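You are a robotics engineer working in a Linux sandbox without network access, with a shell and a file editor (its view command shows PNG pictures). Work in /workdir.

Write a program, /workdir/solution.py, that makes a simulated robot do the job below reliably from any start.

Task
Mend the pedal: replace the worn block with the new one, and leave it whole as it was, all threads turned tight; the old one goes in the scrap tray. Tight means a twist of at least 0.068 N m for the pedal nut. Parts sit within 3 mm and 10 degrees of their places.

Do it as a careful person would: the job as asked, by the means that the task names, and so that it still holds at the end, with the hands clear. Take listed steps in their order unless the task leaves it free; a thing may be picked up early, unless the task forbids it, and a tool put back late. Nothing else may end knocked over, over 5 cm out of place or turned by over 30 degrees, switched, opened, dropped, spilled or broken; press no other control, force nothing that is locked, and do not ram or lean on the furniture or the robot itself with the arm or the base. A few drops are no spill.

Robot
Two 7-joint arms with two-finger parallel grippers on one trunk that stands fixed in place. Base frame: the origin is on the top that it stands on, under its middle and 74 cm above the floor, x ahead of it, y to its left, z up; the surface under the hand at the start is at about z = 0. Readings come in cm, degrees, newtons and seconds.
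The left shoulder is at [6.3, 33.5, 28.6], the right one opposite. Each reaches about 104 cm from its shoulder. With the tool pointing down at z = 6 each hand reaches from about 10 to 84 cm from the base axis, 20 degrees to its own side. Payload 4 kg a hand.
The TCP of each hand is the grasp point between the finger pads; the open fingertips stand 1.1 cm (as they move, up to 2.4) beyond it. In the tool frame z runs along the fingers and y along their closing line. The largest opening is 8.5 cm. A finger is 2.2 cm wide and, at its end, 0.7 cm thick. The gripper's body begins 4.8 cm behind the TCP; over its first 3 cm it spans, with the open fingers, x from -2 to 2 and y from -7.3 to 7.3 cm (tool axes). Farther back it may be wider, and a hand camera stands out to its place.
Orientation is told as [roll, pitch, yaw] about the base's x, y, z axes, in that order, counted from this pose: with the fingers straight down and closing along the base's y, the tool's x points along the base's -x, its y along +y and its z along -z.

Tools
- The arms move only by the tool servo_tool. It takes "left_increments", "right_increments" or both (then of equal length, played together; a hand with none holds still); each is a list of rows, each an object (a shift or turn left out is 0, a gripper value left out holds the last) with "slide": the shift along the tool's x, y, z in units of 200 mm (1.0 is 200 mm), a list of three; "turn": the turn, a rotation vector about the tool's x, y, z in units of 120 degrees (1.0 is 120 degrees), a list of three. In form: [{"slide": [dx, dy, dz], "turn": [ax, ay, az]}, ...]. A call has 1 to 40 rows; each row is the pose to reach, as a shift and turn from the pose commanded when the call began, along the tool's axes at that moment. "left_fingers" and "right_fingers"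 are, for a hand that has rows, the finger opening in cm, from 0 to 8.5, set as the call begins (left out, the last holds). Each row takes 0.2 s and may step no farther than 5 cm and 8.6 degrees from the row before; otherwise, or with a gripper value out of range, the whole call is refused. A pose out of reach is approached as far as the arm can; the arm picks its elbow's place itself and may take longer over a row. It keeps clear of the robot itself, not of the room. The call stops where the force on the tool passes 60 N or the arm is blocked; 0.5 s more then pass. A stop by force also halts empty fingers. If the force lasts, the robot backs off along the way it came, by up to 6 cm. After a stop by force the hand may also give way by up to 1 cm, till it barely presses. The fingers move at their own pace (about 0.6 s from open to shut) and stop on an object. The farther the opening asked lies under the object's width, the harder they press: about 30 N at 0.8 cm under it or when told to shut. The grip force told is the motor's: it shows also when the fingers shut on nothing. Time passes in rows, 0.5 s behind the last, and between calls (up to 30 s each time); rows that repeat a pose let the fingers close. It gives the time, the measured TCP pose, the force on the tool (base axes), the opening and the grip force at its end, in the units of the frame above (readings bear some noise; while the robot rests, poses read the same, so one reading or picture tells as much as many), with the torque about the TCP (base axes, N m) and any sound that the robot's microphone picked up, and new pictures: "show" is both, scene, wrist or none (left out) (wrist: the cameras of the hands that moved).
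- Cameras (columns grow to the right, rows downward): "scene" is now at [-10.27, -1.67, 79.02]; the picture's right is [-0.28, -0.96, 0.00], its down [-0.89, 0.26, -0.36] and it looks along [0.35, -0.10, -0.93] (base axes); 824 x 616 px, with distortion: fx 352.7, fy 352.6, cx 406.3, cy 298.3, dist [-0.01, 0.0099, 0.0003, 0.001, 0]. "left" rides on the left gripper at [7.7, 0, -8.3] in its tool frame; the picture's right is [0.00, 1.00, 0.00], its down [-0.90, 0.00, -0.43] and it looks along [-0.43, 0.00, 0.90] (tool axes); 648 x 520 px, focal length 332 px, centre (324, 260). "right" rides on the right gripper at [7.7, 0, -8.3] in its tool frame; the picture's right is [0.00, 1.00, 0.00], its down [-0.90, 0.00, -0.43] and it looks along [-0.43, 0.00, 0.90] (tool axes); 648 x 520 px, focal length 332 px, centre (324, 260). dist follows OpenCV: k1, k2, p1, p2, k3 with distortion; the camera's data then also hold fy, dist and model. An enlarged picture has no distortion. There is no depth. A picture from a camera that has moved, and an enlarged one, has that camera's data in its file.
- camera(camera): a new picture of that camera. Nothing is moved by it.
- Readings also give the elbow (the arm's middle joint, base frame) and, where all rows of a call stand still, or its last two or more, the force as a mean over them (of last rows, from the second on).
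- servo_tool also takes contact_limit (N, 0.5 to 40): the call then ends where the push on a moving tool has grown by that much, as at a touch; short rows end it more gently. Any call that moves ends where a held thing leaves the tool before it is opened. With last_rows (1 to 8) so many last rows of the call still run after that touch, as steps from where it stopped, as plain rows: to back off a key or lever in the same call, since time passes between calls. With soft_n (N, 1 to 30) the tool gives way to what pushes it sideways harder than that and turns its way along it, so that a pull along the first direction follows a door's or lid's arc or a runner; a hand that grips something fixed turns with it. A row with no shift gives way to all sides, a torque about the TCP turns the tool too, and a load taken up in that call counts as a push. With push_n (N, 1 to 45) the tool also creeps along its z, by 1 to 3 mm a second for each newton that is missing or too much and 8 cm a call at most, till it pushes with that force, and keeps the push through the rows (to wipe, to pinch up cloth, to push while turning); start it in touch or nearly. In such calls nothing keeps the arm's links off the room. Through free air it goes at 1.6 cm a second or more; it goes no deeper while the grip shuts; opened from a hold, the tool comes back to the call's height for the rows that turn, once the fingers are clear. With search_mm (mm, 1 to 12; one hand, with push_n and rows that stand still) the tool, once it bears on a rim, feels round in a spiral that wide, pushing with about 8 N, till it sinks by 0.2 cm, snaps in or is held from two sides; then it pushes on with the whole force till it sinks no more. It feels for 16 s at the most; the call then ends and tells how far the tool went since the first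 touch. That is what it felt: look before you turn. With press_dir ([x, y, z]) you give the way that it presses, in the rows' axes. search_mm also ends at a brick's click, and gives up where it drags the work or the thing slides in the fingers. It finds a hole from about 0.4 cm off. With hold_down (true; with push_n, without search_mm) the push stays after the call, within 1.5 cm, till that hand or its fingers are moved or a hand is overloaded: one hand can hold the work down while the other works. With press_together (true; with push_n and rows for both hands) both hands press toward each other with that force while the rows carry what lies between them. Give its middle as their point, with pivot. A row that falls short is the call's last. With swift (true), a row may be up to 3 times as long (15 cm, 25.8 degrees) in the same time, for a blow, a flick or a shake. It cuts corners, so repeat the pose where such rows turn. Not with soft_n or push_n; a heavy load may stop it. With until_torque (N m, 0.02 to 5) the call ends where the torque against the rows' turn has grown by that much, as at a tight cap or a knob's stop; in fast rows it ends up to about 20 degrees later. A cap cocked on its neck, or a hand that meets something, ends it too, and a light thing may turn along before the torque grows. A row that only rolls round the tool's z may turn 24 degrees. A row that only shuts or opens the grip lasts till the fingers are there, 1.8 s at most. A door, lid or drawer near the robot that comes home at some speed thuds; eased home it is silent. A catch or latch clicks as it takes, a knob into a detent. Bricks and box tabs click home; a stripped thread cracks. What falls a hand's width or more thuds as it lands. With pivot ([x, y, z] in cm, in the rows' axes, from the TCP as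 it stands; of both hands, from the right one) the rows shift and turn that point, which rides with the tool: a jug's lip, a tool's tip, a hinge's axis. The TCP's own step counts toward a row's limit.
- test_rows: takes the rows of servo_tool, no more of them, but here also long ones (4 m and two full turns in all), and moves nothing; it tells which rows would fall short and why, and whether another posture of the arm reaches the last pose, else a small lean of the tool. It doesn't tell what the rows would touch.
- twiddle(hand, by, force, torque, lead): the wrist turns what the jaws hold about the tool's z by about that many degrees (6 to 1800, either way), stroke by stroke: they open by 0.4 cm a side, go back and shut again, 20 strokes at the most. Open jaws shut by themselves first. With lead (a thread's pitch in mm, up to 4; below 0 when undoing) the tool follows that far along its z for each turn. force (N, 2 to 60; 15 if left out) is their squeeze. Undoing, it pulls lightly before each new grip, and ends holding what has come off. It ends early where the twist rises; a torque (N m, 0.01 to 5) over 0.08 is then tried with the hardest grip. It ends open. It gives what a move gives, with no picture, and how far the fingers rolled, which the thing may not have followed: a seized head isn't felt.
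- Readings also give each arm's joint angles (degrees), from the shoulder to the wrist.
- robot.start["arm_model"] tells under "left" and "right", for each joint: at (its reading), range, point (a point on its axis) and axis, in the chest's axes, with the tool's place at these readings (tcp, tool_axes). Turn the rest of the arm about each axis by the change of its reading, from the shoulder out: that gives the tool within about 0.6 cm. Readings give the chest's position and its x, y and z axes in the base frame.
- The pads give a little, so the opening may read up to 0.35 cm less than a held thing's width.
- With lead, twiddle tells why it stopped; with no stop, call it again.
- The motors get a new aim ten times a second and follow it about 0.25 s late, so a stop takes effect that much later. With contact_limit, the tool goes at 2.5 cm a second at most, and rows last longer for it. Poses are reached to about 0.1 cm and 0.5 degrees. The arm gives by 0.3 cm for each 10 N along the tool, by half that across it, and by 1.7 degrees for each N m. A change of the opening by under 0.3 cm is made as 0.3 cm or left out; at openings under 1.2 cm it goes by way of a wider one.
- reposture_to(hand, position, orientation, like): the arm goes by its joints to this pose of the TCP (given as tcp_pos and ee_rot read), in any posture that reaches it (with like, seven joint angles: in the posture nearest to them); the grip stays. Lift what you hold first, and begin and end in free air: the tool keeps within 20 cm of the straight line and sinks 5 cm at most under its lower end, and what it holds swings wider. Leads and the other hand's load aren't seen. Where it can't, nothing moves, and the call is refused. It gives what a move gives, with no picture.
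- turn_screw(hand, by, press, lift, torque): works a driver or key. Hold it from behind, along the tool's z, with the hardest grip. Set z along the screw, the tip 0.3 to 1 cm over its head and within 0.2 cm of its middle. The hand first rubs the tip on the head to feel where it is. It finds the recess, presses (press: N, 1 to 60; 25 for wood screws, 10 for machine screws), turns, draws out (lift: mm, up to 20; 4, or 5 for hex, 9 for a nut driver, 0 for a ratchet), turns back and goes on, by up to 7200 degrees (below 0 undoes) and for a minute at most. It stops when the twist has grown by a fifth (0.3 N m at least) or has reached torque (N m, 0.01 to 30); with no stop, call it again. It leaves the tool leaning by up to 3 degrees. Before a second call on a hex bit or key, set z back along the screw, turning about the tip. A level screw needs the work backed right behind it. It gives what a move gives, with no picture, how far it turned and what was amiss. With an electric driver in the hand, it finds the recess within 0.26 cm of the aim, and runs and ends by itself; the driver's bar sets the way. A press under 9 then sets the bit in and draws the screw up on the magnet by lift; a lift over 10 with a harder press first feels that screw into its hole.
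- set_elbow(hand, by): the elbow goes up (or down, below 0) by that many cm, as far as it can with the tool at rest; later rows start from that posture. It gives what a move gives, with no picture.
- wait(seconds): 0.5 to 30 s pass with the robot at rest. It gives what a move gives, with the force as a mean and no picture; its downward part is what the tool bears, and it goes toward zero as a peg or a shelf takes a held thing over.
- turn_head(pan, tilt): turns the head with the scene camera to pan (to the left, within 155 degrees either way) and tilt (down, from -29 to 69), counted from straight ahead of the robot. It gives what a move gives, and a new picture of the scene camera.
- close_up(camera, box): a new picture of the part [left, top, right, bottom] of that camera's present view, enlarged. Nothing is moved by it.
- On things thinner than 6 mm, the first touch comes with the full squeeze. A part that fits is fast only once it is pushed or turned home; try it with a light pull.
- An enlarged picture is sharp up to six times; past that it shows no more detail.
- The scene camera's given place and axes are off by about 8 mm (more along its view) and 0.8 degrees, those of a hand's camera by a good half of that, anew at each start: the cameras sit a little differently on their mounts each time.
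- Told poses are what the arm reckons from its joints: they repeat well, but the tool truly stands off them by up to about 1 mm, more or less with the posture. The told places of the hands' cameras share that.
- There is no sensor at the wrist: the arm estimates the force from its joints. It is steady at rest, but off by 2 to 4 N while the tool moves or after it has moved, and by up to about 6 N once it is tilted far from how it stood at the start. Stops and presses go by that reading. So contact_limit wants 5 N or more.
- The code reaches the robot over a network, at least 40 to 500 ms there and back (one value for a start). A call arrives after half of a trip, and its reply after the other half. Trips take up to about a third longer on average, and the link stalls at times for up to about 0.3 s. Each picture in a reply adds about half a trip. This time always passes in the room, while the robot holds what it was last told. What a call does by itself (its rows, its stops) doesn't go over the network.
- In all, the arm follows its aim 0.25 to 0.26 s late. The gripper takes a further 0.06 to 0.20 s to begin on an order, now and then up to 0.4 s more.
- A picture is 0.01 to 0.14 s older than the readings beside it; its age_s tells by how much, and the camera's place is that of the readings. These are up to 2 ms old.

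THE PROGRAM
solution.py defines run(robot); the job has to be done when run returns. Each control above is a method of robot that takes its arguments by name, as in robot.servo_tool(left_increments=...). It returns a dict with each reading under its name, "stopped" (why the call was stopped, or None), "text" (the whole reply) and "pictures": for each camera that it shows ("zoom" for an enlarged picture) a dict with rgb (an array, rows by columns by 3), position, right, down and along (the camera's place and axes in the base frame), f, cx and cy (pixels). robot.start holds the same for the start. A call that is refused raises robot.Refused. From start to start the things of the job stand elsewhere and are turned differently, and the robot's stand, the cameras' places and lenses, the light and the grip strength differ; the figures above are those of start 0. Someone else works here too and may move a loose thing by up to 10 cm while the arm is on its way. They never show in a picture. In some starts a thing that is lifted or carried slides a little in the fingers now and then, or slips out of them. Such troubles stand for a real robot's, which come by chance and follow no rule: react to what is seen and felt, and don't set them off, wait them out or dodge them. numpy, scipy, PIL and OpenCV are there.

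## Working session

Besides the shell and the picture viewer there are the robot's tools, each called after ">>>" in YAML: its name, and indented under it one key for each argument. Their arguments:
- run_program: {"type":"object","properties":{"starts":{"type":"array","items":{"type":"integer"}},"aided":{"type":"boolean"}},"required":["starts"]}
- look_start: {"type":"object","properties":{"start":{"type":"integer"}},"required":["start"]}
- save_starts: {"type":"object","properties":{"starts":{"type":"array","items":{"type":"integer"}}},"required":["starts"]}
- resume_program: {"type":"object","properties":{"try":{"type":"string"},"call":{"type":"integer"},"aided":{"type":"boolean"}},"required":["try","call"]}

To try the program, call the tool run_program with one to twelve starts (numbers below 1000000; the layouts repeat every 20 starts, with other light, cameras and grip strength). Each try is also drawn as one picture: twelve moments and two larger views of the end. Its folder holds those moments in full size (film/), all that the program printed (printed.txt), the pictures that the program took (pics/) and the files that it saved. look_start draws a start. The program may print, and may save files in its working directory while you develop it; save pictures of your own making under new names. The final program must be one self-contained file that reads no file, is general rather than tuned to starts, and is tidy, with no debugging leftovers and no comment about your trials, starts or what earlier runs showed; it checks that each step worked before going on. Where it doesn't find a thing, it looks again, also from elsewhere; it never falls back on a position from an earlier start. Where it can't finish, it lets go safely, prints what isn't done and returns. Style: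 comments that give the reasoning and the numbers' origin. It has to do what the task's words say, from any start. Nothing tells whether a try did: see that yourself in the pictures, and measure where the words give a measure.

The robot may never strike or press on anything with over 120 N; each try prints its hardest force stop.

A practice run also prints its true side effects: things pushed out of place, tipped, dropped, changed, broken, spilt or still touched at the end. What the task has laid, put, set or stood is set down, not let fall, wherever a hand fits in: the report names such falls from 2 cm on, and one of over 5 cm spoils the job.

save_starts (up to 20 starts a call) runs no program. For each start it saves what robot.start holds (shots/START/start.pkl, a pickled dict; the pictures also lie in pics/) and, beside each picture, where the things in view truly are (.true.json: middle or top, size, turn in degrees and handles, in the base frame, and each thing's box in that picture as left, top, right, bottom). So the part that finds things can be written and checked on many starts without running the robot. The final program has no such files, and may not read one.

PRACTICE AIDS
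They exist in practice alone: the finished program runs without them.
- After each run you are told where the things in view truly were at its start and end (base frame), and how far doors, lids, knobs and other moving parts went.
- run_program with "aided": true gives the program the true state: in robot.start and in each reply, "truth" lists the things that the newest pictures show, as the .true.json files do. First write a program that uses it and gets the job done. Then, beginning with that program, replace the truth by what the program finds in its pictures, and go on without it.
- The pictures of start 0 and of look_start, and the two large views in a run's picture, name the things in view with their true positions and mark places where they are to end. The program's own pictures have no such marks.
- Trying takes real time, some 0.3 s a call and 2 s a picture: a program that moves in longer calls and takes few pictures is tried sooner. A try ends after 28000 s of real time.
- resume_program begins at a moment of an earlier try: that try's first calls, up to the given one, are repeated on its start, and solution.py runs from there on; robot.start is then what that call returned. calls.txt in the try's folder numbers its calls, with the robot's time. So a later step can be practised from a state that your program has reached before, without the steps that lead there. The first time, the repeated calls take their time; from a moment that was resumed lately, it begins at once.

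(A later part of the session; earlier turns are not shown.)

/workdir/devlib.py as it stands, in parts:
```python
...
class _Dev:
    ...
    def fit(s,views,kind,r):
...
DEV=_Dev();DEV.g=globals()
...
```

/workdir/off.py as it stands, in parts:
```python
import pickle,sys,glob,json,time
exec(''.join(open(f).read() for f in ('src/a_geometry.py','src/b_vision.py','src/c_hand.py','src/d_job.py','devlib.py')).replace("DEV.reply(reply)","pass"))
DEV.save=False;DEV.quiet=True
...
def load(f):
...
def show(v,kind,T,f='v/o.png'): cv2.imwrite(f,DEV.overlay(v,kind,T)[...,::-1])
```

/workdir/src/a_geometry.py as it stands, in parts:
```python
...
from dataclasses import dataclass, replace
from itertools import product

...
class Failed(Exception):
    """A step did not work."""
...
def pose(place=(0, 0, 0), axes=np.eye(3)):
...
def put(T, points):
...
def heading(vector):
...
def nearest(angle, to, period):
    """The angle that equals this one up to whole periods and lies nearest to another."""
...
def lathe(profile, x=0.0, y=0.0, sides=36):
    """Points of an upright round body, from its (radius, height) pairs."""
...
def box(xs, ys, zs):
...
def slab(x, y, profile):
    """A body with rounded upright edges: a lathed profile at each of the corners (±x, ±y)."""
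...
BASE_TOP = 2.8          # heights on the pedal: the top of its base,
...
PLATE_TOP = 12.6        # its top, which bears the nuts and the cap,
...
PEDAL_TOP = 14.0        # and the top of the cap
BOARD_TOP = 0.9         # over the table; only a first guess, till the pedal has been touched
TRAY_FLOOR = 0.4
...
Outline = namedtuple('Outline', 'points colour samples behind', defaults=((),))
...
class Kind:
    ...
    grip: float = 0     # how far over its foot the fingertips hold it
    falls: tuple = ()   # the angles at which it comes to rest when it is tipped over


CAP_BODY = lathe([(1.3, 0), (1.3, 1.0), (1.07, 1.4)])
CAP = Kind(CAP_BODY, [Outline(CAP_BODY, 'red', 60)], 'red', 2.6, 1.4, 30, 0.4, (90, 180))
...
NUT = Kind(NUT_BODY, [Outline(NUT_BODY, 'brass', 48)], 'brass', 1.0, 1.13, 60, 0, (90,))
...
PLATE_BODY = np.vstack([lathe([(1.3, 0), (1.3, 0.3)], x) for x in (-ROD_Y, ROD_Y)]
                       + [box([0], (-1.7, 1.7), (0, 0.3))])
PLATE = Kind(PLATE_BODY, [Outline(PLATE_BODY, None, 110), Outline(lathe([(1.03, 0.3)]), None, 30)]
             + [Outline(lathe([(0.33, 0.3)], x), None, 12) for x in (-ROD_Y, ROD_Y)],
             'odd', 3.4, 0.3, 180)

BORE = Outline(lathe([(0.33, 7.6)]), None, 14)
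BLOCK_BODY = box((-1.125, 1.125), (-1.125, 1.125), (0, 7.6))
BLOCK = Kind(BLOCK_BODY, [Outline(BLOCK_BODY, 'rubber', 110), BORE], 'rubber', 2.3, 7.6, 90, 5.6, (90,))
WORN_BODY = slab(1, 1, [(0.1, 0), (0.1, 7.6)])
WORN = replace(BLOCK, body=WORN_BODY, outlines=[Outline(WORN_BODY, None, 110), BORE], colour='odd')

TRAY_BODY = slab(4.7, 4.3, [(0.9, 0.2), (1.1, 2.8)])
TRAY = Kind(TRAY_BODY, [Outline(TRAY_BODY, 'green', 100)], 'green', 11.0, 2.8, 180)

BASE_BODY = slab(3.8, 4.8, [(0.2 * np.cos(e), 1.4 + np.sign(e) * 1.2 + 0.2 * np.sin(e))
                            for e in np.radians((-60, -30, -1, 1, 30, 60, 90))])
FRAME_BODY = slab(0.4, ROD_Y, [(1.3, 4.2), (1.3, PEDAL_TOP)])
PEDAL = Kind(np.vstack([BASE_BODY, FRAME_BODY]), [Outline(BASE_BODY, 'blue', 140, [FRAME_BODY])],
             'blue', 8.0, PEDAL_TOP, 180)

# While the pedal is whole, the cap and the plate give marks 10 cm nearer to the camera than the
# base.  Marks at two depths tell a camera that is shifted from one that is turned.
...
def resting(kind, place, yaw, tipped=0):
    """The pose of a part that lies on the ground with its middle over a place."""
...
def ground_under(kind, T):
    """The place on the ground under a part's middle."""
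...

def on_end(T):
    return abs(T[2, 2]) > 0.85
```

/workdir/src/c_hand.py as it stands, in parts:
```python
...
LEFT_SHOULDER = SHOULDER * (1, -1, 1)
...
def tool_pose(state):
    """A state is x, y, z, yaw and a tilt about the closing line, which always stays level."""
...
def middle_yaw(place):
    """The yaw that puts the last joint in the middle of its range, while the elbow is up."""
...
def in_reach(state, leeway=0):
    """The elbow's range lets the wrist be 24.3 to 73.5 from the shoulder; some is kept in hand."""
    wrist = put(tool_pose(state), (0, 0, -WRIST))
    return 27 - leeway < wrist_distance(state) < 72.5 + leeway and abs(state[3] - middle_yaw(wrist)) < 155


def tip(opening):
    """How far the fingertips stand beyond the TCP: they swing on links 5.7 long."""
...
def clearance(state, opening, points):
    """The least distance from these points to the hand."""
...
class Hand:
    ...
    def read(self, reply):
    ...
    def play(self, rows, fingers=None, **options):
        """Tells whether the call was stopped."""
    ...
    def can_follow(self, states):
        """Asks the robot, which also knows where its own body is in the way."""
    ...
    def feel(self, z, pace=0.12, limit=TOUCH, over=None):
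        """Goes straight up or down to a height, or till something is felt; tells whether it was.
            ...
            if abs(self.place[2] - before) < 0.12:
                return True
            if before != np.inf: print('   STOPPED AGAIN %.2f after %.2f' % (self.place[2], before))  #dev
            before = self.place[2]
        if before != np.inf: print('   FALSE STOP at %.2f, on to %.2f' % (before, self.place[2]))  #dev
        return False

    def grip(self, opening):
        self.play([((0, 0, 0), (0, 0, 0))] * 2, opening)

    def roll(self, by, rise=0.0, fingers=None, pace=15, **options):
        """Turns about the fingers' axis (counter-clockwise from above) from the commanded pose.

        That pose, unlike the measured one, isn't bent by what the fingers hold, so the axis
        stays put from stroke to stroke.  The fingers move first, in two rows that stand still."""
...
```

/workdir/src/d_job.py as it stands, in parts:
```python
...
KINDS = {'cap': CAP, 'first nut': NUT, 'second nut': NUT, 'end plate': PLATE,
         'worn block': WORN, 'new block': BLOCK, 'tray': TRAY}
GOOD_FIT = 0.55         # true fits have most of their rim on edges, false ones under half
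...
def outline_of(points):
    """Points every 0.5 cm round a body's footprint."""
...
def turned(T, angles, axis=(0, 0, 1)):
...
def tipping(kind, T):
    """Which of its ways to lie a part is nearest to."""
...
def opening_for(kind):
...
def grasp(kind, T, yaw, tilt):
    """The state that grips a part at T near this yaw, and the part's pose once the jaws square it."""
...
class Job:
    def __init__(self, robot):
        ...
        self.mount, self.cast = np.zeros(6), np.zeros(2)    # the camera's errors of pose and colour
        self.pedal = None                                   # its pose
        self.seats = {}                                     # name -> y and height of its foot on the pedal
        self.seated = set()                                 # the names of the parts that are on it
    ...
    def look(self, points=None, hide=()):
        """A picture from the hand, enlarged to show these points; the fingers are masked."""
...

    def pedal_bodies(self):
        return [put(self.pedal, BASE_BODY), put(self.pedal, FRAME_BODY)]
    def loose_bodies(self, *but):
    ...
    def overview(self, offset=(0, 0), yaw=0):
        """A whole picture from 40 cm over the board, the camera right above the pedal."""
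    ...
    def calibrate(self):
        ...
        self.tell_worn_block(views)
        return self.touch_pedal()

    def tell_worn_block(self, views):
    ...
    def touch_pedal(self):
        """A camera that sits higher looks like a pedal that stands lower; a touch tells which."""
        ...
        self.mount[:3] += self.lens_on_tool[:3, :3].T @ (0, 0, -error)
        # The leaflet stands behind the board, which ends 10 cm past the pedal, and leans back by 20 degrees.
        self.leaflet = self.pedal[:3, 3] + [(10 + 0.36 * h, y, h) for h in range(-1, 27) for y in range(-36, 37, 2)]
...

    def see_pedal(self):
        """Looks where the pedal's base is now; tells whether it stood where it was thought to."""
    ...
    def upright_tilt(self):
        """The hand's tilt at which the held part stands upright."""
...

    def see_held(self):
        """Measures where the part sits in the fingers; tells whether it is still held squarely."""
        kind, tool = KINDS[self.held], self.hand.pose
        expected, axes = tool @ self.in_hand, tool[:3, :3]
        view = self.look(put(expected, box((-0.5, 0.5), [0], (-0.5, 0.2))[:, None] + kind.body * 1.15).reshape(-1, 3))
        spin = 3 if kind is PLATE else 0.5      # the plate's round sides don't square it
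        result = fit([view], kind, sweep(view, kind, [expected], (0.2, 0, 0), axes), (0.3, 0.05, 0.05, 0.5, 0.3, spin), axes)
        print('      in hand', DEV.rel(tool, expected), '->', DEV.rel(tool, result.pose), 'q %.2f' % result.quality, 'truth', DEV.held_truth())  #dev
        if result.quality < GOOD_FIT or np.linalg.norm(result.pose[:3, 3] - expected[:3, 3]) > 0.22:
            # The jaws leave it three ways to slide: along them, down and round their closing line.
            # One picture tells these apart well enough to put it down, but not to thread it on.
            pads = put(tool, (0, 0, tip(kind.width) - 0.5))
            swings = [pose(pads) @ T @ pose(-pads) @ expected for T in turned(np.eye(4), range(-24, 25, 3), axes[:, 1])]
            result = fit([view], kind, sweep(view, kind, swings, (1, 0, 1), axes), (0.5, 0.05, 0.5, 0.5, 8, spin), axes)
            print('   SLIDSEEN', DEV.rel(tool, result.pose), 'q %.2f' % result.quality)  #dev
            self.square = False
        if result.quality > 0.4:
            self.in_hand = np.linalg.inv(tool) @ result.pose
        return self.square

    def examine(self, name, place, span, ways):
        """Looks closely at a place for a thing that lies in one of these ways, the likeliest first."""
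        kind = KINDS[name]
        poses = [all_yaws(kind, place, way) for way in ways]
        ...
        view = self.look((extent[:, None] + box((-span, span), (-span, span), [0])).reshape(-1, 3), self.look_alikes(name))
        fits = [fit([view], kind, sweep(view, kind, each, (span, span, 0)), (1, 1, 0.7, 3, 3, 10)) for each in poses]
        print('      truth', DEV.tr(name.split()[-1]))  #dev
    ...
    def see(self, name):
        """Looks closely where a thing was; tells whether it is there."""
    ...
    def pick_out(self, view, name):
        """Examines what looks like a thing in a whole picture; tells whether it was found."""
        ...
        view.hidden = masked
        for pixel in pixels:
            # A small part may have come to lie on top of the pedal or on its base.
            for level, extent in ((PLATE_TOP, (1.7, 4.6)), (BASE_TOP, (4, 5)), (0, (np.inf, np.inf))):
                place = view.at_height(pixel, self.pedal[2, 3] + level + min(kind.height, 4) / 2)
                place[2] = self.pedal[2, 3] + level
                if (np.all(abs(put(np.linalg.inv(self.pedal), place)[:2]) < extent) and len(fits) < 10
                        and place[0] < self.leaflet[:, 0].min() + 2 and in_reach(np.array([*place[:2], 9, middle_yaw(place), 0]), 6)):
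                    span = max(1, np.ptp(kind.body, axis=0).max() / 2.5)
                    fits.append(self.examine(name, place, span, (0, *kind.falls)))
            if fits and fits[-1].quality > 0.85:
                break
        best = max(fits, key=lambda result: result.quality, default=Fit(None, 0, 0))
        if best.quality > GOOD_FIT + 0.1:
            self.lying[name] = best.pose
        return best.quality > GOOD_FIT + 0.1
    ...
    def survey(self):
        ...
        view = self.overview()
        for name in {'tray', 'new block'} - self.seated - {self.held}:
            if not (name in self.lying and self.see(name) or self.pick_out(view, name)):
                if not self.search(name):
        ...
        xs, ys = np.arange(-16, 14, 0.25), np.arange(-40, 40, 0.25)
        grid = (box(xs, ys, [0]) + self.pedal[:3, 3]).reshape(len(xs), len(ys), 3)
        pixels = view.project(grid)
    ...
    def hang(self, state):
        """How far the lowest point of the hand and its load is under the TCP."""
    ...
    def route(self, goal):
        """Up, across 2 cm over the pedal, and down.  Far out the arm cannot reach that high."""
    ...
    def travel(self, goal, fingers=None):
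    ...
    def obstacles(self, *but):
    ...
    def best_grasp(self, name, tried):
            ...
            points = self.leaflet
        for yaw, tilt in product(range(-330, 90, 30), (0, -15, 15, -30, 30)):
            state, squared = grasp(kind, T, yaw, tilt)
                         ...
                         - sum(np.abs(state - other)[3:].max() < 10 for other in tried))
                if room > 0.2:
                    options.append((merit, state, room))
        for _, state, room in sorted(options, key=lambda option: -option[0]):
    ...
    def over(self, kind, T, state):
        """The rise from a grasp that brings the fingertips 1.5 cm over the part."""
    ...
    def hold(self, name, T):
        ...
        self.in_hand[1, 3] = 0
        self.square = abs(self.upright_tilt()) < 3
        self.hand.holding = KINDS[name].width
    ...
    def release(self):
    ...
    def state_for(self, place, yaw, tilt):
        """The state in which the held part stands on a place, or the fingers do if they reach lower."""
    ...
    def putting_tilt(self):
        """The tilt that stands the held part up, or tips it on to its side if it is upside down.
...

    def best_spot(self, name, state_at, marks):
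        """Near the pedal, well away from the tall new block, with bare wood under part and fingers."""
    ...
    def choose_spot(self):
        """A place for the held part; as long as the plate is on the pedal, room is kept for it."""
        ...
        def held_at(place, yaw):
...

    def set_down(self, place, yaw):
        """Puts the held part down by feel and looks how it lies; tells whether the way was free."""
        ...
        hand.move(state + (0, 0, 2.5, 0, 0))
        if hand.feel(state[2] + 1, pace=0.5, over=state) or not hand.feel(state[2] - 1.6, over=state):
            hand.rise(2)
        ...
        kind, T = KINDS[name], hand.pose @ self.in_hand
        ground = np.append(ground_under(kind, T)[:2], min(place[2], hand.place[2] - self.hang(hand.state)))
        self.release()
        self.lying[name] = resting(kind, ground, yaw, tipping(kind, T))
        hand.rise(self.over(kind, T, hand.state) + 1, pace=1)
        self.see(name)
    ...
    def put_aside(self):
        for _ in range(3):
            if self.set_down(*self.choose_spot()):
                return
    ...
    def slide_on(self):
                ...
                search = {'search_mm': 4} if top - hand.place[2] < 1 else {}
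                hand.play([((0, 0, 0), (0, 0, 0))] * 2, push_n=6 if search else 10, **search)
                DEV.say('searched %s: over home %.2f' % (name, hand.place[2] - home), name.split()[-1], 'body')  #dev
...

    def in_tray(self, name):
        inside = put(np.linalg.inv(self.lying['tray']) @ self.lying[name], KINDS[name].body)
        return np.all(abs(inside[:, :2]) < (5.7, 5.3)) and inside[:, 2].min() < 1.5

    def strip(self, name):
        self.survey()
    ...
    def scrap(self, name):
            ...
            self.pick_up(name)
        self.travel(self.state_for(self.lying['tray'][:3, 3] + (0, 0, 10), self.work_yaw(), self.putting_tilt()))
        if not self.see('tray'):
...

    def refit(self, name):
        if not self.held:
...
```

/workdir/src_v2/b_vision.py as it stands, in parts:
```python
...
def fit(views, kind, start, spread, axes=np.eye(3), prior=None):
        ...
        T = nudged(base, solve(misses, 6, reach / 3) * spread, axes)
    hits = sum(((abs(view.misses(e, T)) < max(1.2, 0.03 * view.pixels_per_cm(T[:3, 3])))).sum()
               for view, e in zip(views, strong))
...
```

```bash
cd /workdir && cat > /tmp/t.py <<'E'
exec(open('off.py').read())
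import re
def model(a,r,b,c,end=0.2):
    body=slab(a-r,a-r,[(r,0.0),(r,7.6)]) if r else box((-a,a),(-a,a),(0,7.6))
    if c: body=np.vstack([body,box((-c,c),(-b,b),(end,7.6-end)),box((-b,b),(-c,c),(end,7.6-end))])
    return replace(BLOCK,body=body,outlines=[Outline(body,'rubber',110),BLOCK.outlines[1]])
stand=[];held=[];trays=[];over=[]
for r in (1,4,6,7,9,14,17,18):
    dd='runs/026_start%d'%r;n=[0,0,0,0]
    for f in sorted(glob.glob(dd+'/k*.pkl')):
        k=int(f[-7:-4]);o=glob.glob(dd+'/f%03d_*'%k)
        if not o: continue
        kind=o[0].split('_')[-1][:-4]
        d=pickle.load(open(f,'rb'))
        if d['pic']['f']<340:
            if d['mount'].any() and n[3]<1: n[3]+=1;over.append(load(f))
            continue
        if kind=='BLOCK':
            v,d=load(f);t=d['T'].get('new block')
            if not t or t['tilt']>1:continue
            T=resting(BLOCK,np.array(t['centre'])-(0,0,3.8),t['yaw'])
            if abs(v.project(put(T,(0,0,3.8)))-(324,260)).max()>150: continue
            if d['held']=='new block' and n[1]<1: n[1]+=1;held.append((v,T,d['tool']))
            elif d['held']!='new block' and ((v.camera[2,3]>35 and n[0]<1) or (v.camera[2,3]<35 and n[0]<3)):
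                n[0]+=1;v.hidden=np.maximum(v.hidden,v.cover([put(d['pedal'],BASE_BODY),put(d['pedal'],FRAME_BODY)]));stand.append((v,T))
        if kind=='TRAY' and (n[2]<1 or d['held'] and n[2]<2):
            n[2]+=1;v,d=load(f);t=d['T']['scrap tray']
            if d['held']: v.hidden=np.maximum(v.hidden,v.cover([put(d['tool']@d['in_hand'],BLOCK.body)]))
            trays.append((v,resting(TRAY,np.array(t['centre'])*(1,1,0)+(0,0,0.7),t['yaw']+90)))
print(len(stand),len(held),len(trays),len(over)); print(over[0][1]['T']['pedal board'],over[0][1]['T']['scrap tray'])
pickle.dump((stand,held,trays,over),open('/tmp/sets.pkl','wb'))
for c in [(1.125,0,0,0),(1.125,0,1,1.2),(1.125,0,0.9,1.2),(1.125,0,0.9,1.18),(1.125,0,0.95,1.17),(1.15,0.1,0,0),(1.16,0.15,0,0),(1.18,0.25,0,0),(1.125,0.1,0.9,1.18),(1.125,0.1,0.9,1.2,0.35)]:
    K=model(*c);o=[];h=[]
    for v,T in stand:
        r=fit([v],K,T,(1,1,0.02,0.3,0.3,10));r2=fit([v],K,T,(1,1,0.7,0.3,0.3,10));o.append((v.camera[2,3]>35,r.quality,np.linalg.norm((r.pose-T)[:2,3]),(r2.pose-T)[2,3]))
    for v,T,tool in held:
        r=fit([v],K,T,(0.5,0.05,0.5,0.5,8,0.5),tool[:3,:3]);D=np.linalg.inv(tool)@r.pose; D0=np.linalg.inv(tool)@T
        h.append((r.quality,D[0,3]-D0[0,3],D[2,3]-D0[2,3]))
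    o=np.array(o);print(c,'far',o[o[:,0]>0,1:].mean(0),'near',o[o[:,0]==0,1:].mean(0),'held',np.mean(h,0))
E
python3 /tmp/t.py
```

```text
20 6 16 8
{'name': 'pedal board', 'centre': [23.0, 13.0, 0.8], 'size': [47.0, 20.0, 1.5], 'yaw': -90.0, 'tilt': 0, 'foot_top_z': [0.0, 1.5]} {'name': 'scrap tray', 'centre': [23.0, -3.5, 2.3], 'size': [11.0, 12.0, 2.8], 'yaw': -90.0, 'tilt': 0, 'foot_top_z': [0.9, 3.7]}
(1.125, 0, 0, 0) far [ 0.76  0.12 -0.06] near [0.58 0.08 0.36] held [ 0.84 -0.07  0.02]
(1.125, 0, 1, 1.2) far [ 0.84  0.11 -0.32] near [ 0.86  0.08 -0.04] held [ 0.73 -0.18  0.32]
(1.125, 0, 0.9, 1.2) far [ 0.86  0.12 -0.22] near [0.87 0.08 0.06] held [ 0.83 -0.15  0.23]
(1.125, 0, 0.9, 1.18) far [ 0.81  0.12 -0.11] near [0.69 0.08 0.23] held [ 0.9  -0.1   0.11]
(1.125, 0, 0.95, 1.17) far [ 0.81  0.12 -0.09] near [0.62 0.08 0.26] held [ 0.88 -0.1   0.1 ]
(1.15, 0.1, 0, 0) far [ 0.82  0.11 -0.29] near [0.58 0.08 0.2 ] held [ 0.86 -0.13  0.14]
(1.16, 0.15, 0, 0) far [ 0.83  0.11 -0.32] near [0.63 0.08 0.14] held [ 0.88 -0.16  0.17]
(1.18, 0.25, 0, 0) far [ 0.81  0.11 -0.37] near [0.7  0.08 0.04] held [ 0.86 -0.2   0.24]
(1.125, 0.1, 0.9, 1.18) far [0.94 0.12 0.13] near [0.72 0.08 0.24] held [ 0.93 -0.1   0.1 ]
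(1.125, 0.1, 0.9, 1.2, 0.35) far [0.98 0.12 0.06] near [0.86 0.08 0.1 ] held [ 0.88 -0.15  0.23]
```

```bash
cd /workdir && cat > /tmp/t2.py <<'E'
exec(open('off.py').read())
src=open('/tmp/t.py').read();exec(src[src.index('def model'):src.index('stand=[]')])
stand,held,trays,over=pickle.load(open('/tmp/sets.pkl','rb'))
for c in [(1.125,0.1,0.8,1.2,0.35),(1.125,0.1,0.85,1.2,0.25),(1.125,0.1,0.75,1.2,0.25),(1.125,0.05,0.8,1.2,0.25),(1.125,0.1,0.85,1.19,0.2),(1.125,0.15,0.85,1.2,0.2)]:
    K=model(*c);o=[];h=[]
    for v,T in stand:
        r=fit([v],K,T,(1,1,0.02,0.3,0.3,10));r2=fit([v],K,T,(1,1,0.7,0.3,0.3,10));o.append((v.camera[2,3]>35,r.quality,np.linalg.norm((r.pose-T)[:2,3]),(r2.pose-T)[2,3]))
    for v,T,tool in held:
        r=fit([v],K,T,(0.5,0.05,0.5,0.5,8,0.5),tool[:3,:3]);D=np.linalg.inv(tool)@r.pose; D0=np.linalg.inv(tool)@T
        h.append((r.quality,D[0,3]-D0[0,3],D[2,3]-D0[2,3]))
    o=np.array(o);print(c,'far',o[o[:,0]>0,1:].mean(0),'near',o[o[:,0]==0,1:].mean(0),'held',np.mean(h,0))
for x,y,r,r0 in [(4.7,4.3,1.1,0.9),(4.8,4.4,1.1,0.9),(4.9,4.4,1.1,0.9),(4.9,4.4,1.1,0.6),(5.0,4.5,1.0,0.8),(5.0,4.5,1.0,1.0),(5.2,4.7,0.8,0.6),(4.8,4.3,1.2,1.0),(4.8,4.3,1.2,1.2)]:
    B=slab(x,y,[(r0,0),(r,2.8)]);K=replace(TRAY,body=B,outlines=[Outline(B,'green',100)]);o=[]
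    for v,T in trays:
        T=T.copy();T[2,3]=0.9
        a=fit([v],K,T,(1,1,0.02,0.3,0.3,10));b=fit([v],K,T,(1,1,0.7,0.3,0.3,10));o.append((a.quality,*(a.pose-T)[:2,3],b.quality,(b.pose-T)[2,3]))
    print((x,y,r,r0),np.mean(o,0),np.min(o,0)[0])
BB=box((-10,10),(-23.5,23.5),(-0.9,0));BOARD=Kind(BB,[Outline(BB,None,200)],'odd',20,0.9,180)
for i,(v,d) in enumerate(over):
    t0=time.time()
    v.hidden=np.maximum(v.hidden,v.cover([put(d['pedal'],BASE_BODY),put(d['pedal'],FRAME_BODY)]))
    T=sweep(v,BOARD,turned(d['pedal'],range(-30,31,3)),(11,11,0));r=fit([v],BOARD,T,(1,1,0,0,0,3))
    print(np.round(r.pose[:3,3]-d['pedal'][:3,3],2),round(heading(r.pose[:3,0]),1),r.quality,r.seen,time.time()-t0);show(v,BOARD,r.pose,'v/b%d.png'%i)
E
python3 /tmp/t2.py; python3 mont.py 4 480 v/b[0-7].png
```

```text
(1.125, 0.1, 0.8, 1.2, 0.35) far [0.96 0.12 0.14] near [0.78 0.09 0.21] held [ 0.9  -0.11  0.12]
(1.125, 0.1, 0.85, 1.2, 0.25) far [0.98 0.12 0.07] near [0.88 0.09 0.13] held [ 0.89 -0.13  0.18]
(1.125, 0.1, 0.75, 1.2, 0.25) far [0.94 0.12 0.12] near [0.75 0.09 0.18] held [ 0.9  -0.09  0.08]
(1.125, 0.05, 0.8, 1.2, 0.25) far [ 0.96  0.12 -0.04] near [0.81 0.08 0.15] held [ 0.88 -0.11  0.13]
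(1.125, 0.1, 0.85, 1.19, 0.2) far [0.97 0.12 0.1 ] near [0.78 0.08 0.19] held [ 0.91 -0.11  0.12]
(1.125, 0.15, 0.85, 1.2, 0.2) far [0.96 0.12 0.16] near [0.89 0.08 0.11] held [ 0.9  -0.13  0.17]
(4.7, 4.3, 1.1, 0.9) [ 0.45 -0.01  0.02  0.85  0.67] 0.26
(4.8, 4.4, 1.1, 0.9) [ 0.69 -0.01  0.02  0.87  0.14] 0.5168539325842697
(4.9, 4.4, 1.1, 0.9) [ 0.68  0.    0.01  0.84 -0.21] 0.38202247191011235
(4.9, 4.4, 1.1, 0.6) [ 0.59  0.    0.03  0.75 -0.18] 0.34831460674157305
(5.0, 4.5, 1.0, 0.8) [ 0.66  0.    0.01  0.83 -0.23] 0.4444444444444444
(5.0, 4.5, 1.0, 1.0) [ 0.51  0.01 -0.04  0.93 -0.38] 0.34831460674157305
(5.2, 4.7, 0.8, 0.6) [ 0.62  0.01  0.01  0.77 -0.25] 0.3146067415730337
(4.8, 4.3, 1.2, 1.0) [ 0.7   0.    0.01  0.8  -0.18] 0.4044943820224719
(4.8, 4.3, 1.2, 1.2) [ 0.57  0.01 -0.04  0.82 -0.33] 0.37777777777777777
[-0.54 -0.05  0.  ] -0.2 0.9357142857142857 0.7 0.23346900939941406
[-0.54 -0.04  0.  ] 0.3 0.925 1.0 0.1737809181213379
[-0.57 -0.04  0.  ] 0.2 0.936 0.625 0.17087173461914062
[-0.47 -0.05  0.  ] 0.1 0.975 1.0 0.18407559394836426
[-0.57 -0.    0.  ] 0.1 0.965 1.0 0.19614505767822266
[-0.51 -0.07  0.  ] 0.2 0.955 1.0 0.22848224639892578
[-0.58  0.04  0.  ] -0.3 1.0 0.62 0.2019343376159668
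[-0.56  0.02  0.  ] 0.0 0.92 1.0 0.1714949607849121
```

View /workdir/v/m.png

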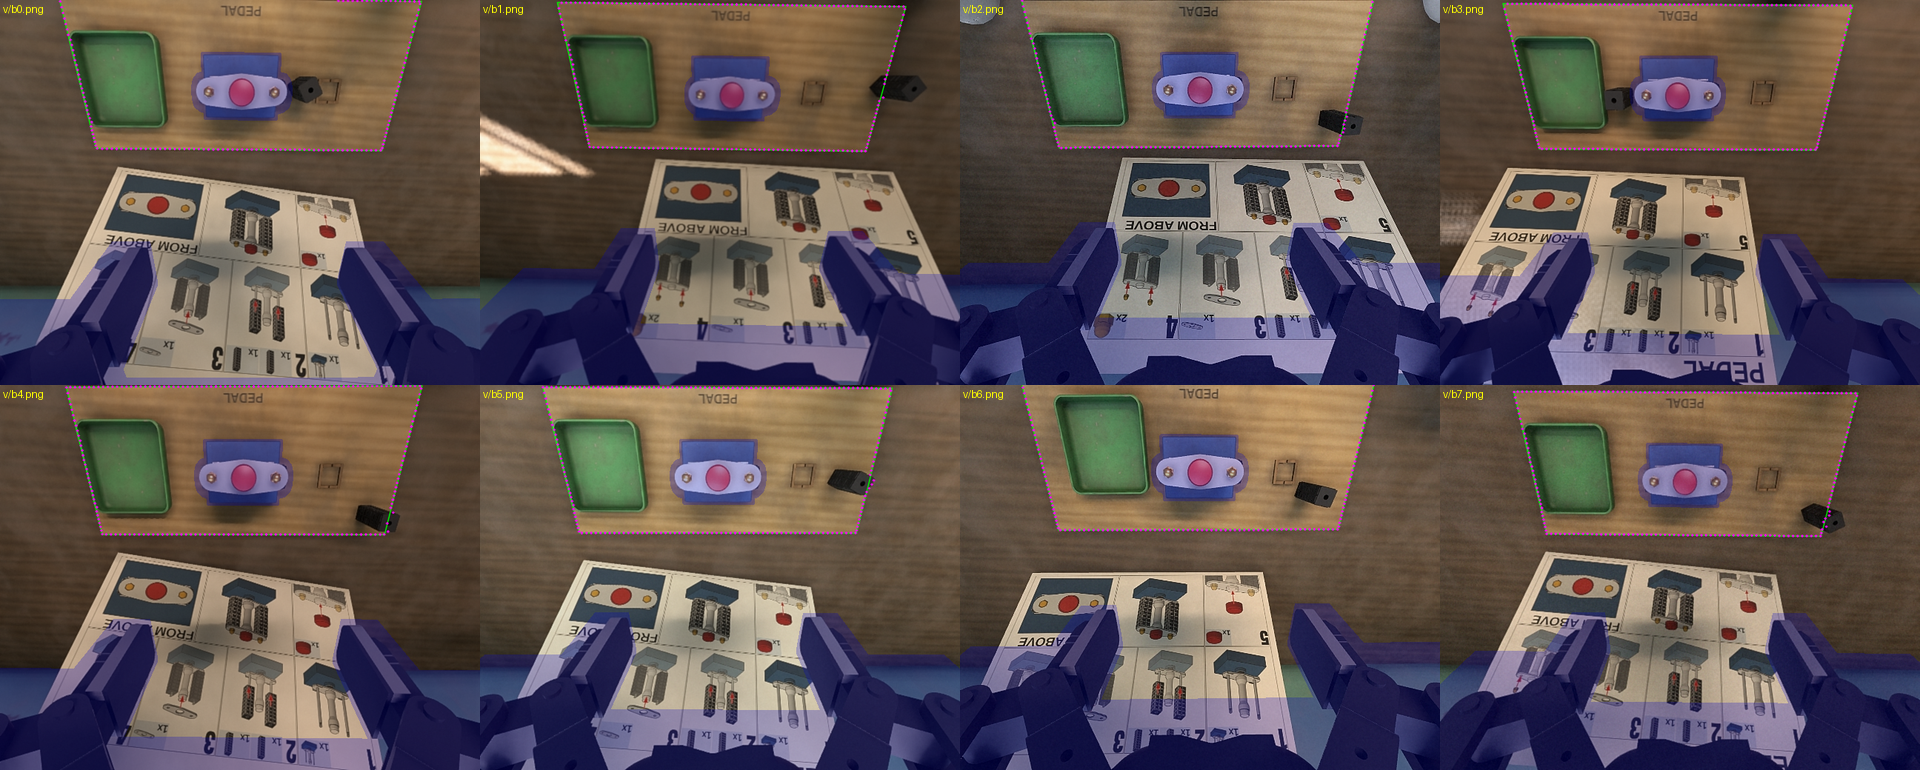

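```bash
cd /workdir && cat > ed.py <<'E'
A,B,C,D='src/a_geometry.py','src/b_vision.py','src/c_hand.py','src/d_job.py'
def sub(path, old, new):
    s=open(path).read()
    assert s.count(old)==1, (s.count(old), old)
    open(path,'w').write(s.replace(old,new))
def between(path, a, b, new):
    s=open(path).read()
    assert s.count(a)==1, (s.count(a), a)
    i=s.index(a); j=s.index(b,i+1) if b else len(s)
    open(path,'w').write(s[:i]+new+s[j:])
E
python3 - <<'E'
from ed import *
sub(A,"""    falls: tuple = ()   # the angles at which it comes to rest when it is tipped over
""","""    falls: tuple = ()   # the angles at which it comes to rest when it is tipped over
    slack: float = 0.03     # how far its true outline may lie off this one
""")
between(A,"BORE = ","BASE_BODY =",'''BORE = Outline(lathe([(0.33, 7.6)]), None, 14)
BLOCK_BODY = np.vstack([slab(1.025, 1.025, [(0.1, 0), (0.1, 7.6)]),                 # the core and its tread
                        box((-1.2, 1.2), (-0.85, 0.85), (0.25, 7.35)), box((-0.85, 0.85), (-1.2, 1.2), (0.25, 7.35))])
BLOCK = Kind(BLOCK_BODY, [Outline(BLOCK_BODY, 'rubber', 110), BORE], 'rubber', 2.3, 7.6, 90, 5.6, (90,), 0.05)
WORN_BODY = slab(1, 1, [(0.1, 0), (0.1, 7.6)])
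WORN = replace(BLOCK, body=WORN_BODY, outlines=[Outline(WORN_BODY, None, 110), BORE], colour='odd')

TRAY_BODY = slab(4.82, 4.38, [(0.9, 0), (1.1, 2.8)])
TRAY = Kind(TRAY_BODY, [Outline(TRAY_BODY, 'green', 100)], 'green', 11.0, 2.8, 180, slack=0.1)
TRAY_INSIDE = 5.5, 5.0

BOARD_HALF = 10, 23.5
BOARD_BODY = box((-10, 10), (-23.5, 23.5), (-BOARD_TOP, 0))
BOARD = Kind(BOARD_BODY, [Outline(BOARD_BODY, None, 200)], 'wood', 20, BOARD_TOP, 180)

''')
sub(A,"BOARD_TOP = 0.9         # over the table; only a first guess, till the pedal has been touched","BOARD_TOP = 0.9         # over the table")
sub(A,'''def on_end(T):''','''def within(T, half, points):
    """Whether points lie over a rectangle with these half sides round T."""
    return np.all(abs(put(np.linalg.inv(T), points)[..., :2]) < half, axis=-1)


def on_end(T):''')
sub(A,"from itertools import","from functools import cache\nfrom itertools import")
sub(B,"max(1.2, 0.03 * view","max(1.2, kind.slack * view")
sub(C,"27 - leeway <","25.5 - leeway <")

sub(D,"""        self.pedal = None                                   # its pose
""","""        self.pedal, self.board = None, None                 # their poses
""")
sub(D,'''    def pedal_bodies(self):''','''    def grounded(self, places):
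        """These places at the height of the table, the board or the tray's floor."""
        places = np.array(places, float)
        places[..., 2] = self.board[2, 3] - BOARD_TOP * ~within(self.board, BOARD_HALF, places)
        if 'tray' in self.lying:
            tray = self.lying['tray']
            places[..., 2] = np.where(within(tray, TRAY_INSIDE, places), tray[2, 3] + TRAY_FLOOR, places[..., 2])
        return places

    def pedal_bodies(self):''')
sub(D,"        return self.touch_pedal()\n","        return self.touch_pedal() and self.find_board()\n")
between(D,"        # The leaflet stands behind the board","    def see_pedal",'''        return True

    def find_board(self):
        view = self.overview()
        view.hidden = np.maximum(view.hidden, view.cover(self.pedal_bodies()))
        start = sweep(view, BOARD, turned(self.pedal, range(-45, 46, 3)), (12, 12, 0))
        result = fit([view], BOARD, start, (1, 1, 0, 0, 0, 3))
        self.board = result.pose
        # The leaflet stands somewhere behind the board and leans back by 20 degrees.
        self.leaflet = put(self.board, [(BOARD_HALF[0] + 0.36 * h, y, h) for h in range(-1, 27) for y in range(-36, 37, 2)])
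        return result.quality > GOOD_FIT

''')
between(D,'    def see_held(self):','    def examine(','''    def see_held(self):
        """Measures where the part sits in the fingers; tells whether it can be fitted like that."""
        kind, tool = KINDS[self.held], self.hand.pose
        expected, axes = tool @ self.in_hand, tool[:3, :3]
        view = self.look(put(expected, box((-0.5, 0.5), [0], (-0.5, 0.2))[:, None] + kind.body * 1.15).reshape(-1, 3))
        spin = 3 if kind is PLATE else 0.5      # the plate's round sides don't square it
        result = fit([view], kind, sweep(view, kind, [expected], (0.2, 0, 0), axes), (0.3, 0.05, 0.05, 0.5, 0.3, spin), axes)
        print('      in hand', DEV.rel(tool, expected), '->', DEV.rel(tool, result.pose), 'q %.2f' % result.quality, 'truth', DEV.held_truth())  #dev
        if result.quality < 0.7 or np.linalg.norm(result.pose[:3, 3] - expected[:3, 3]) > 0.22:
            # The jaws leave it three ways to slide: along them, down and round their closing line.
            pads = put(tool, (0, 0, tip(kind.width) - 0.5))
            swings = [pose(pads) @ T @ pose(-pads) @ expected for T in turned(np.eye(4), range(-24, 25, 3), axes[:, 1])]
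            slid = fit([view], kind, sweep(view, kind, swings, (1, 0, 1), axes), (0.5, 0.05, 0.5, 0.5, 8, spin), axes)
            print('   SLIDSEEN', self.held, DEV.rel(tool, slid.pose), 'q %.2f after %.2f' % (slid.quality, result.quality), DEV.held_truth())  #dev
            if slid.quality > result.quality + 0.1 or np.linalg.norm(result.pose[:3, 3] - expected[:3, 3]) > 0.22:
                # On a long part the picture tells these apart well; on a small one only well enough to put it down.
                result, self.square = slid, self.square and kind not in (NUT, CAP)
        if result.quality > 0.4:
            self.in_hand = np.linalg.inv(tool) @ result.pose
        sunk = put(self.in_hand, (0, 0, kind.grip))[2] - tip(kind.width)
        return self.square and result.quality > GOOD_FIT and abs(self.upright_tilt()) < 17 and sunk < 1.2

''')
sub(D,"(1, 1, 0.7, 3, 3, 10)","(1, 1, 0.05, 3, 3, 10)")
between(D,"        for pixel in pixels:\n","            if fits and fits[-1]",'''        for pixel in pixels:
            def lying_at(z):
                return np.append(view.at_height(pixel, z + min(kind.height, 4) / 2)[:2], z)

            places = [self.grounded(lying_at(self.grounded(lying_at(self.board[2, 3]))[2]))]
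            # A small part may have come to lie on top of the pedal or on its base.
            for level, half in ((BASE_TOP, (4, 5)), (PLATE_TOP, (1.7, 4.6))):
                place = lying_at(self.pedal[2, 3] + level)
                places += [place] * bool(within(self.pedal, half, place))
            for place in places:
                if (len(fits) < 10 and place[0] < self.leaflet[:, 0].min() + 3
                        and in_reach(np.array([*place[:2], 9, middle_yaw(place), 0]), 12)):
                    fits.append(self.examine(name, place, max(1, np.ptp(kind.body, axis=0).max() / 2.5), (0, *kind.falls)))
''')
sub(D,"""            if fits and fits[-1].quality > 0.85:""","""            if any(result.quality > 0.85 for result in fits):""")
sub(D,"for name in {'tray', 'new block'} - self.seated - {self.held}:\n            if not (name in self.lying and self.see(name) or self.pick_out(view, name)):",
      "for name in ('tray', 'new block'):\n            if name in (self.held, *self.seated):\n                continue\n            if not (name in self.lying and self.see(name) or self.pick_out(view, name)):")
sub(D,"grid = (box(xs, ys, [0]) + self.pedal[:3, 3]).reshape(len(xs), len(ys), 3)","grid = put(self.board, box(xs, ys, [0])).reshape(len(xs), len(ys), 3)")
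sub(D,"        for yaw, tilt in product(range(-330, 90, 30), (0, -15, 15, -30, 30)):","        # The corner of a tilted finger would ride over the thin plate.\n        for yaw, tilt in product(range(-330, 90, 30), [0] if kind is PLATE else [0, -15, 15, -30, 30]):")
sub(D,"                if room > 0.2:\n","                if room > 0:\n")
sub(D,"self.square = abs(self.upright_tilt()) < 3","self.square = abs(self.upright_tilt()) < (3 if KINDS[name] in (NUT, CAP) else 17)")
between(D,"    def best_spot(","    def set_down(",'''    def held_at(self, place, yaw):
        """The state for putting the held part on a place, and its body there."""
        state = self.state_for(place, yaw, self.putting_tilt())
        return state, put(tool_pose(state) @ self.in_hand, KINDS[self.held].body)

    def best_spot(self, name, options):
        """The cheapest of these (cost, place, state) where the hand has ample room, else just enough."""
        points, options = self.obstacles(), sorted(options, key=lambda option: option[0])
        room = cache(lambda k: clearance(options[k][2], opening_for(KINDS[name]), points))
        barred = []
        for need, margin in ((2, 3), (1, 3), (0.5, 0)):
            for k, (_, place, state) in enumerate(options):
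                if (in_reach(state, -margin) and room(k) > need
                        and not any(np.abs(state - other).max() < 2.5 for other in barred)):
                    if self.hand.can_follow(self.route(state)):
                        print('   spot for', name, np.round(state, 1), 'need', need)  #dev
                        return place, state[3]
                    barred.append(state)
        raise Failed(f'there is no place to put the {name}')

    def bare_spot(self, name, part_at, marks):
        """Near the pedal, well away from the tall new block, with bare wood under part and fingers."""
        kind, opening = KINDS[name], opening_for(KINDS[name])
        tree = cKDTree(np.vstack([marks] + [outline_of(body) for body in self.loose_bodies()]))
        places = self.grounded(put(self.board, box(np.arange(-10, 10), np.arange(-36, 37), [0])))
        places = places[(tree.query(places[:, :2])[0] > kind.width / 2 + 0.4) & (places[:, 2] < self.board[2, 3] + 0.1)
                        & (np.linalg.norm(places[:, :2] - LEFT_SHOULDER[:2], axis=1) > 16)]
        cost = np.linalg.norm(places - self.pedal[:3, 3], axis=1)
        if 'new block' in self.lying:
            cost += np.maximum(12 - np.linalg.norm(places - self.lying['new block'][:3, 3], axis=1), 0)
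        options = []
        for yaw in range(-300, 90, 30):
            state, part = part_at(np.zeros(3), yaw)
            fingers = put(tool_pose(state), box((-1.1, 1.1), (-opening / 2 - 1, opening / 2 + 1), [tip(opening)]))
            bare = tree.query(places[:, None, :2] + np.vstack([outline_of(part), outline_of(fingers)]))[0].min(1)
            options += [(cost[k] + 10 * max(1.2 - bare[k], 0) + abs(yaw - middle_yaw(places[k])) / 50,
                         places[k], state + (*places[k], 0, 0)) for k in np.flatnonzero(bare > 0.4)]
        return self.best_spot(name, options)

    def spot_aside(self):
        """A place for the held part; as long as the plate is on the pedal, room is kept for it."""
        def plate_at(place, yaw):
            state, T = grasp(PLATE, resting(PLATE, place, yaw), yaw, 0)
            return state, put(T, PLATE_BODY)

        if 'end plate' in self.seated and 'worn block' in self.seated:
            with suppress(Failed):
                kept = resting(PLATE, *self.bare_spot('end plate', plate_at, self.marks))
                kept = put(kept, box(np.arange(-5, 5.1, 0.5), np.arange(-3.5, 3.6, 0.5), [0]))
                return self.bare_spot(self.held, self.held_at, np.vstack([self.marks, kept[:, :2]]))
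        return self.bare_spot(self.held, self.held_at, self.marks)

    def spot_in_tray(self):
        """As near to the tray's middle as the arm can reach."""
        tray, options = self.lying['tray'], []
        for yaw in nearest(heading(tray[:3, 0]), 0, 90) + np.arange(-270, 91, 90):
            state, part = self.held_at(np.zeros(3), yaw)
            for place in put(tray, box(np.arange(-3.5, 4, 0.5), np.arange(-3, 3.5, 0.5), [TRAY_FLOOR])):
                if within(tray, np.subtract(TRAY_INSIDE, 0.7), part + place).all():
                    options.append((np.linalg.norm(place - tray[:3, 3]) + abs(yaw - middle_yaw(place)) / 100,
                                    place, state + (*place, 0, 0)))
        return self.best_spot(self.held, options)

''')
sub(D,"self.set_down(*self.choose_spot())","self.set_down(*self.spot_aside())")
sub(D,"""        ground = np.append(ground_under(kind, T)[:2], min(place[2], hand.place[2] - self.hang(hand.state)))
        self.release()
        self.lying[name] = resting(kind, ground, yaw, tipping(kind, T))
""","""        self.release()
        self.lying[name] = resting(kind, place, yaw, tipping(kind, T))
""")
sub(D,"""        if hand.feel(state[2] + 1, pace=0.5, over=state) or not hand.feel(state[2] - 1.6, over=state):""",
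"""        if hand.feel(state[2] + 0.8, pace=0.5, over=state) or not hand.feel(state[2] - 1.2, over=state):""")
sub(D,"""                hand.play([((0, 0, 0), (0, 0, 0))] * 2, push_n=6 if search else 10, **search)""",
"""                down = [float(v) for v in -hand.pose[2, :3]]
                hand.play([((0, 0, 0), (0, 0, 0))] * 2, push_n=6 if search else 10, press_dir=down, **search)""")
between(D,"    def in_tray(self, name):","    def strip(",'''    def in_tray(self, name):
        return within(self.lying['tray'], TRAY_INSIDE, put(self.lying[name], KINDS[name].body)).all()

''')
between(D,"        self.travel(self.state_for(self.lying['tray'][:3, 3] + (0, 0, 10)","    def refit(",'''        place, yaw = self.spot_in_tray()
        self.travel(self.held_at(place + (0, 0, 10), yaw)[0])
        return self.see('tray') and self.set_down(*self.spot_in_tray()) and name in self.lying and self.in_tray(name)

''')
E
python3 build.py; grep -n "sunk < 1.2" -B3 src/d_job.py | head
```

```text
built 1510 lines
310-        if result.quality > 0.4:
311-            self.in_hand = np.linalg.inv(tool) @ result.pose
312-        sunk = put(self.in_hand, (0, 0, kind.grip))[2] - tip(kind.width)
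313:        return self.square and result.quality > GOOD_FIT and abs(self.upright_tilt()) < 17 and sunk < 1.2
```

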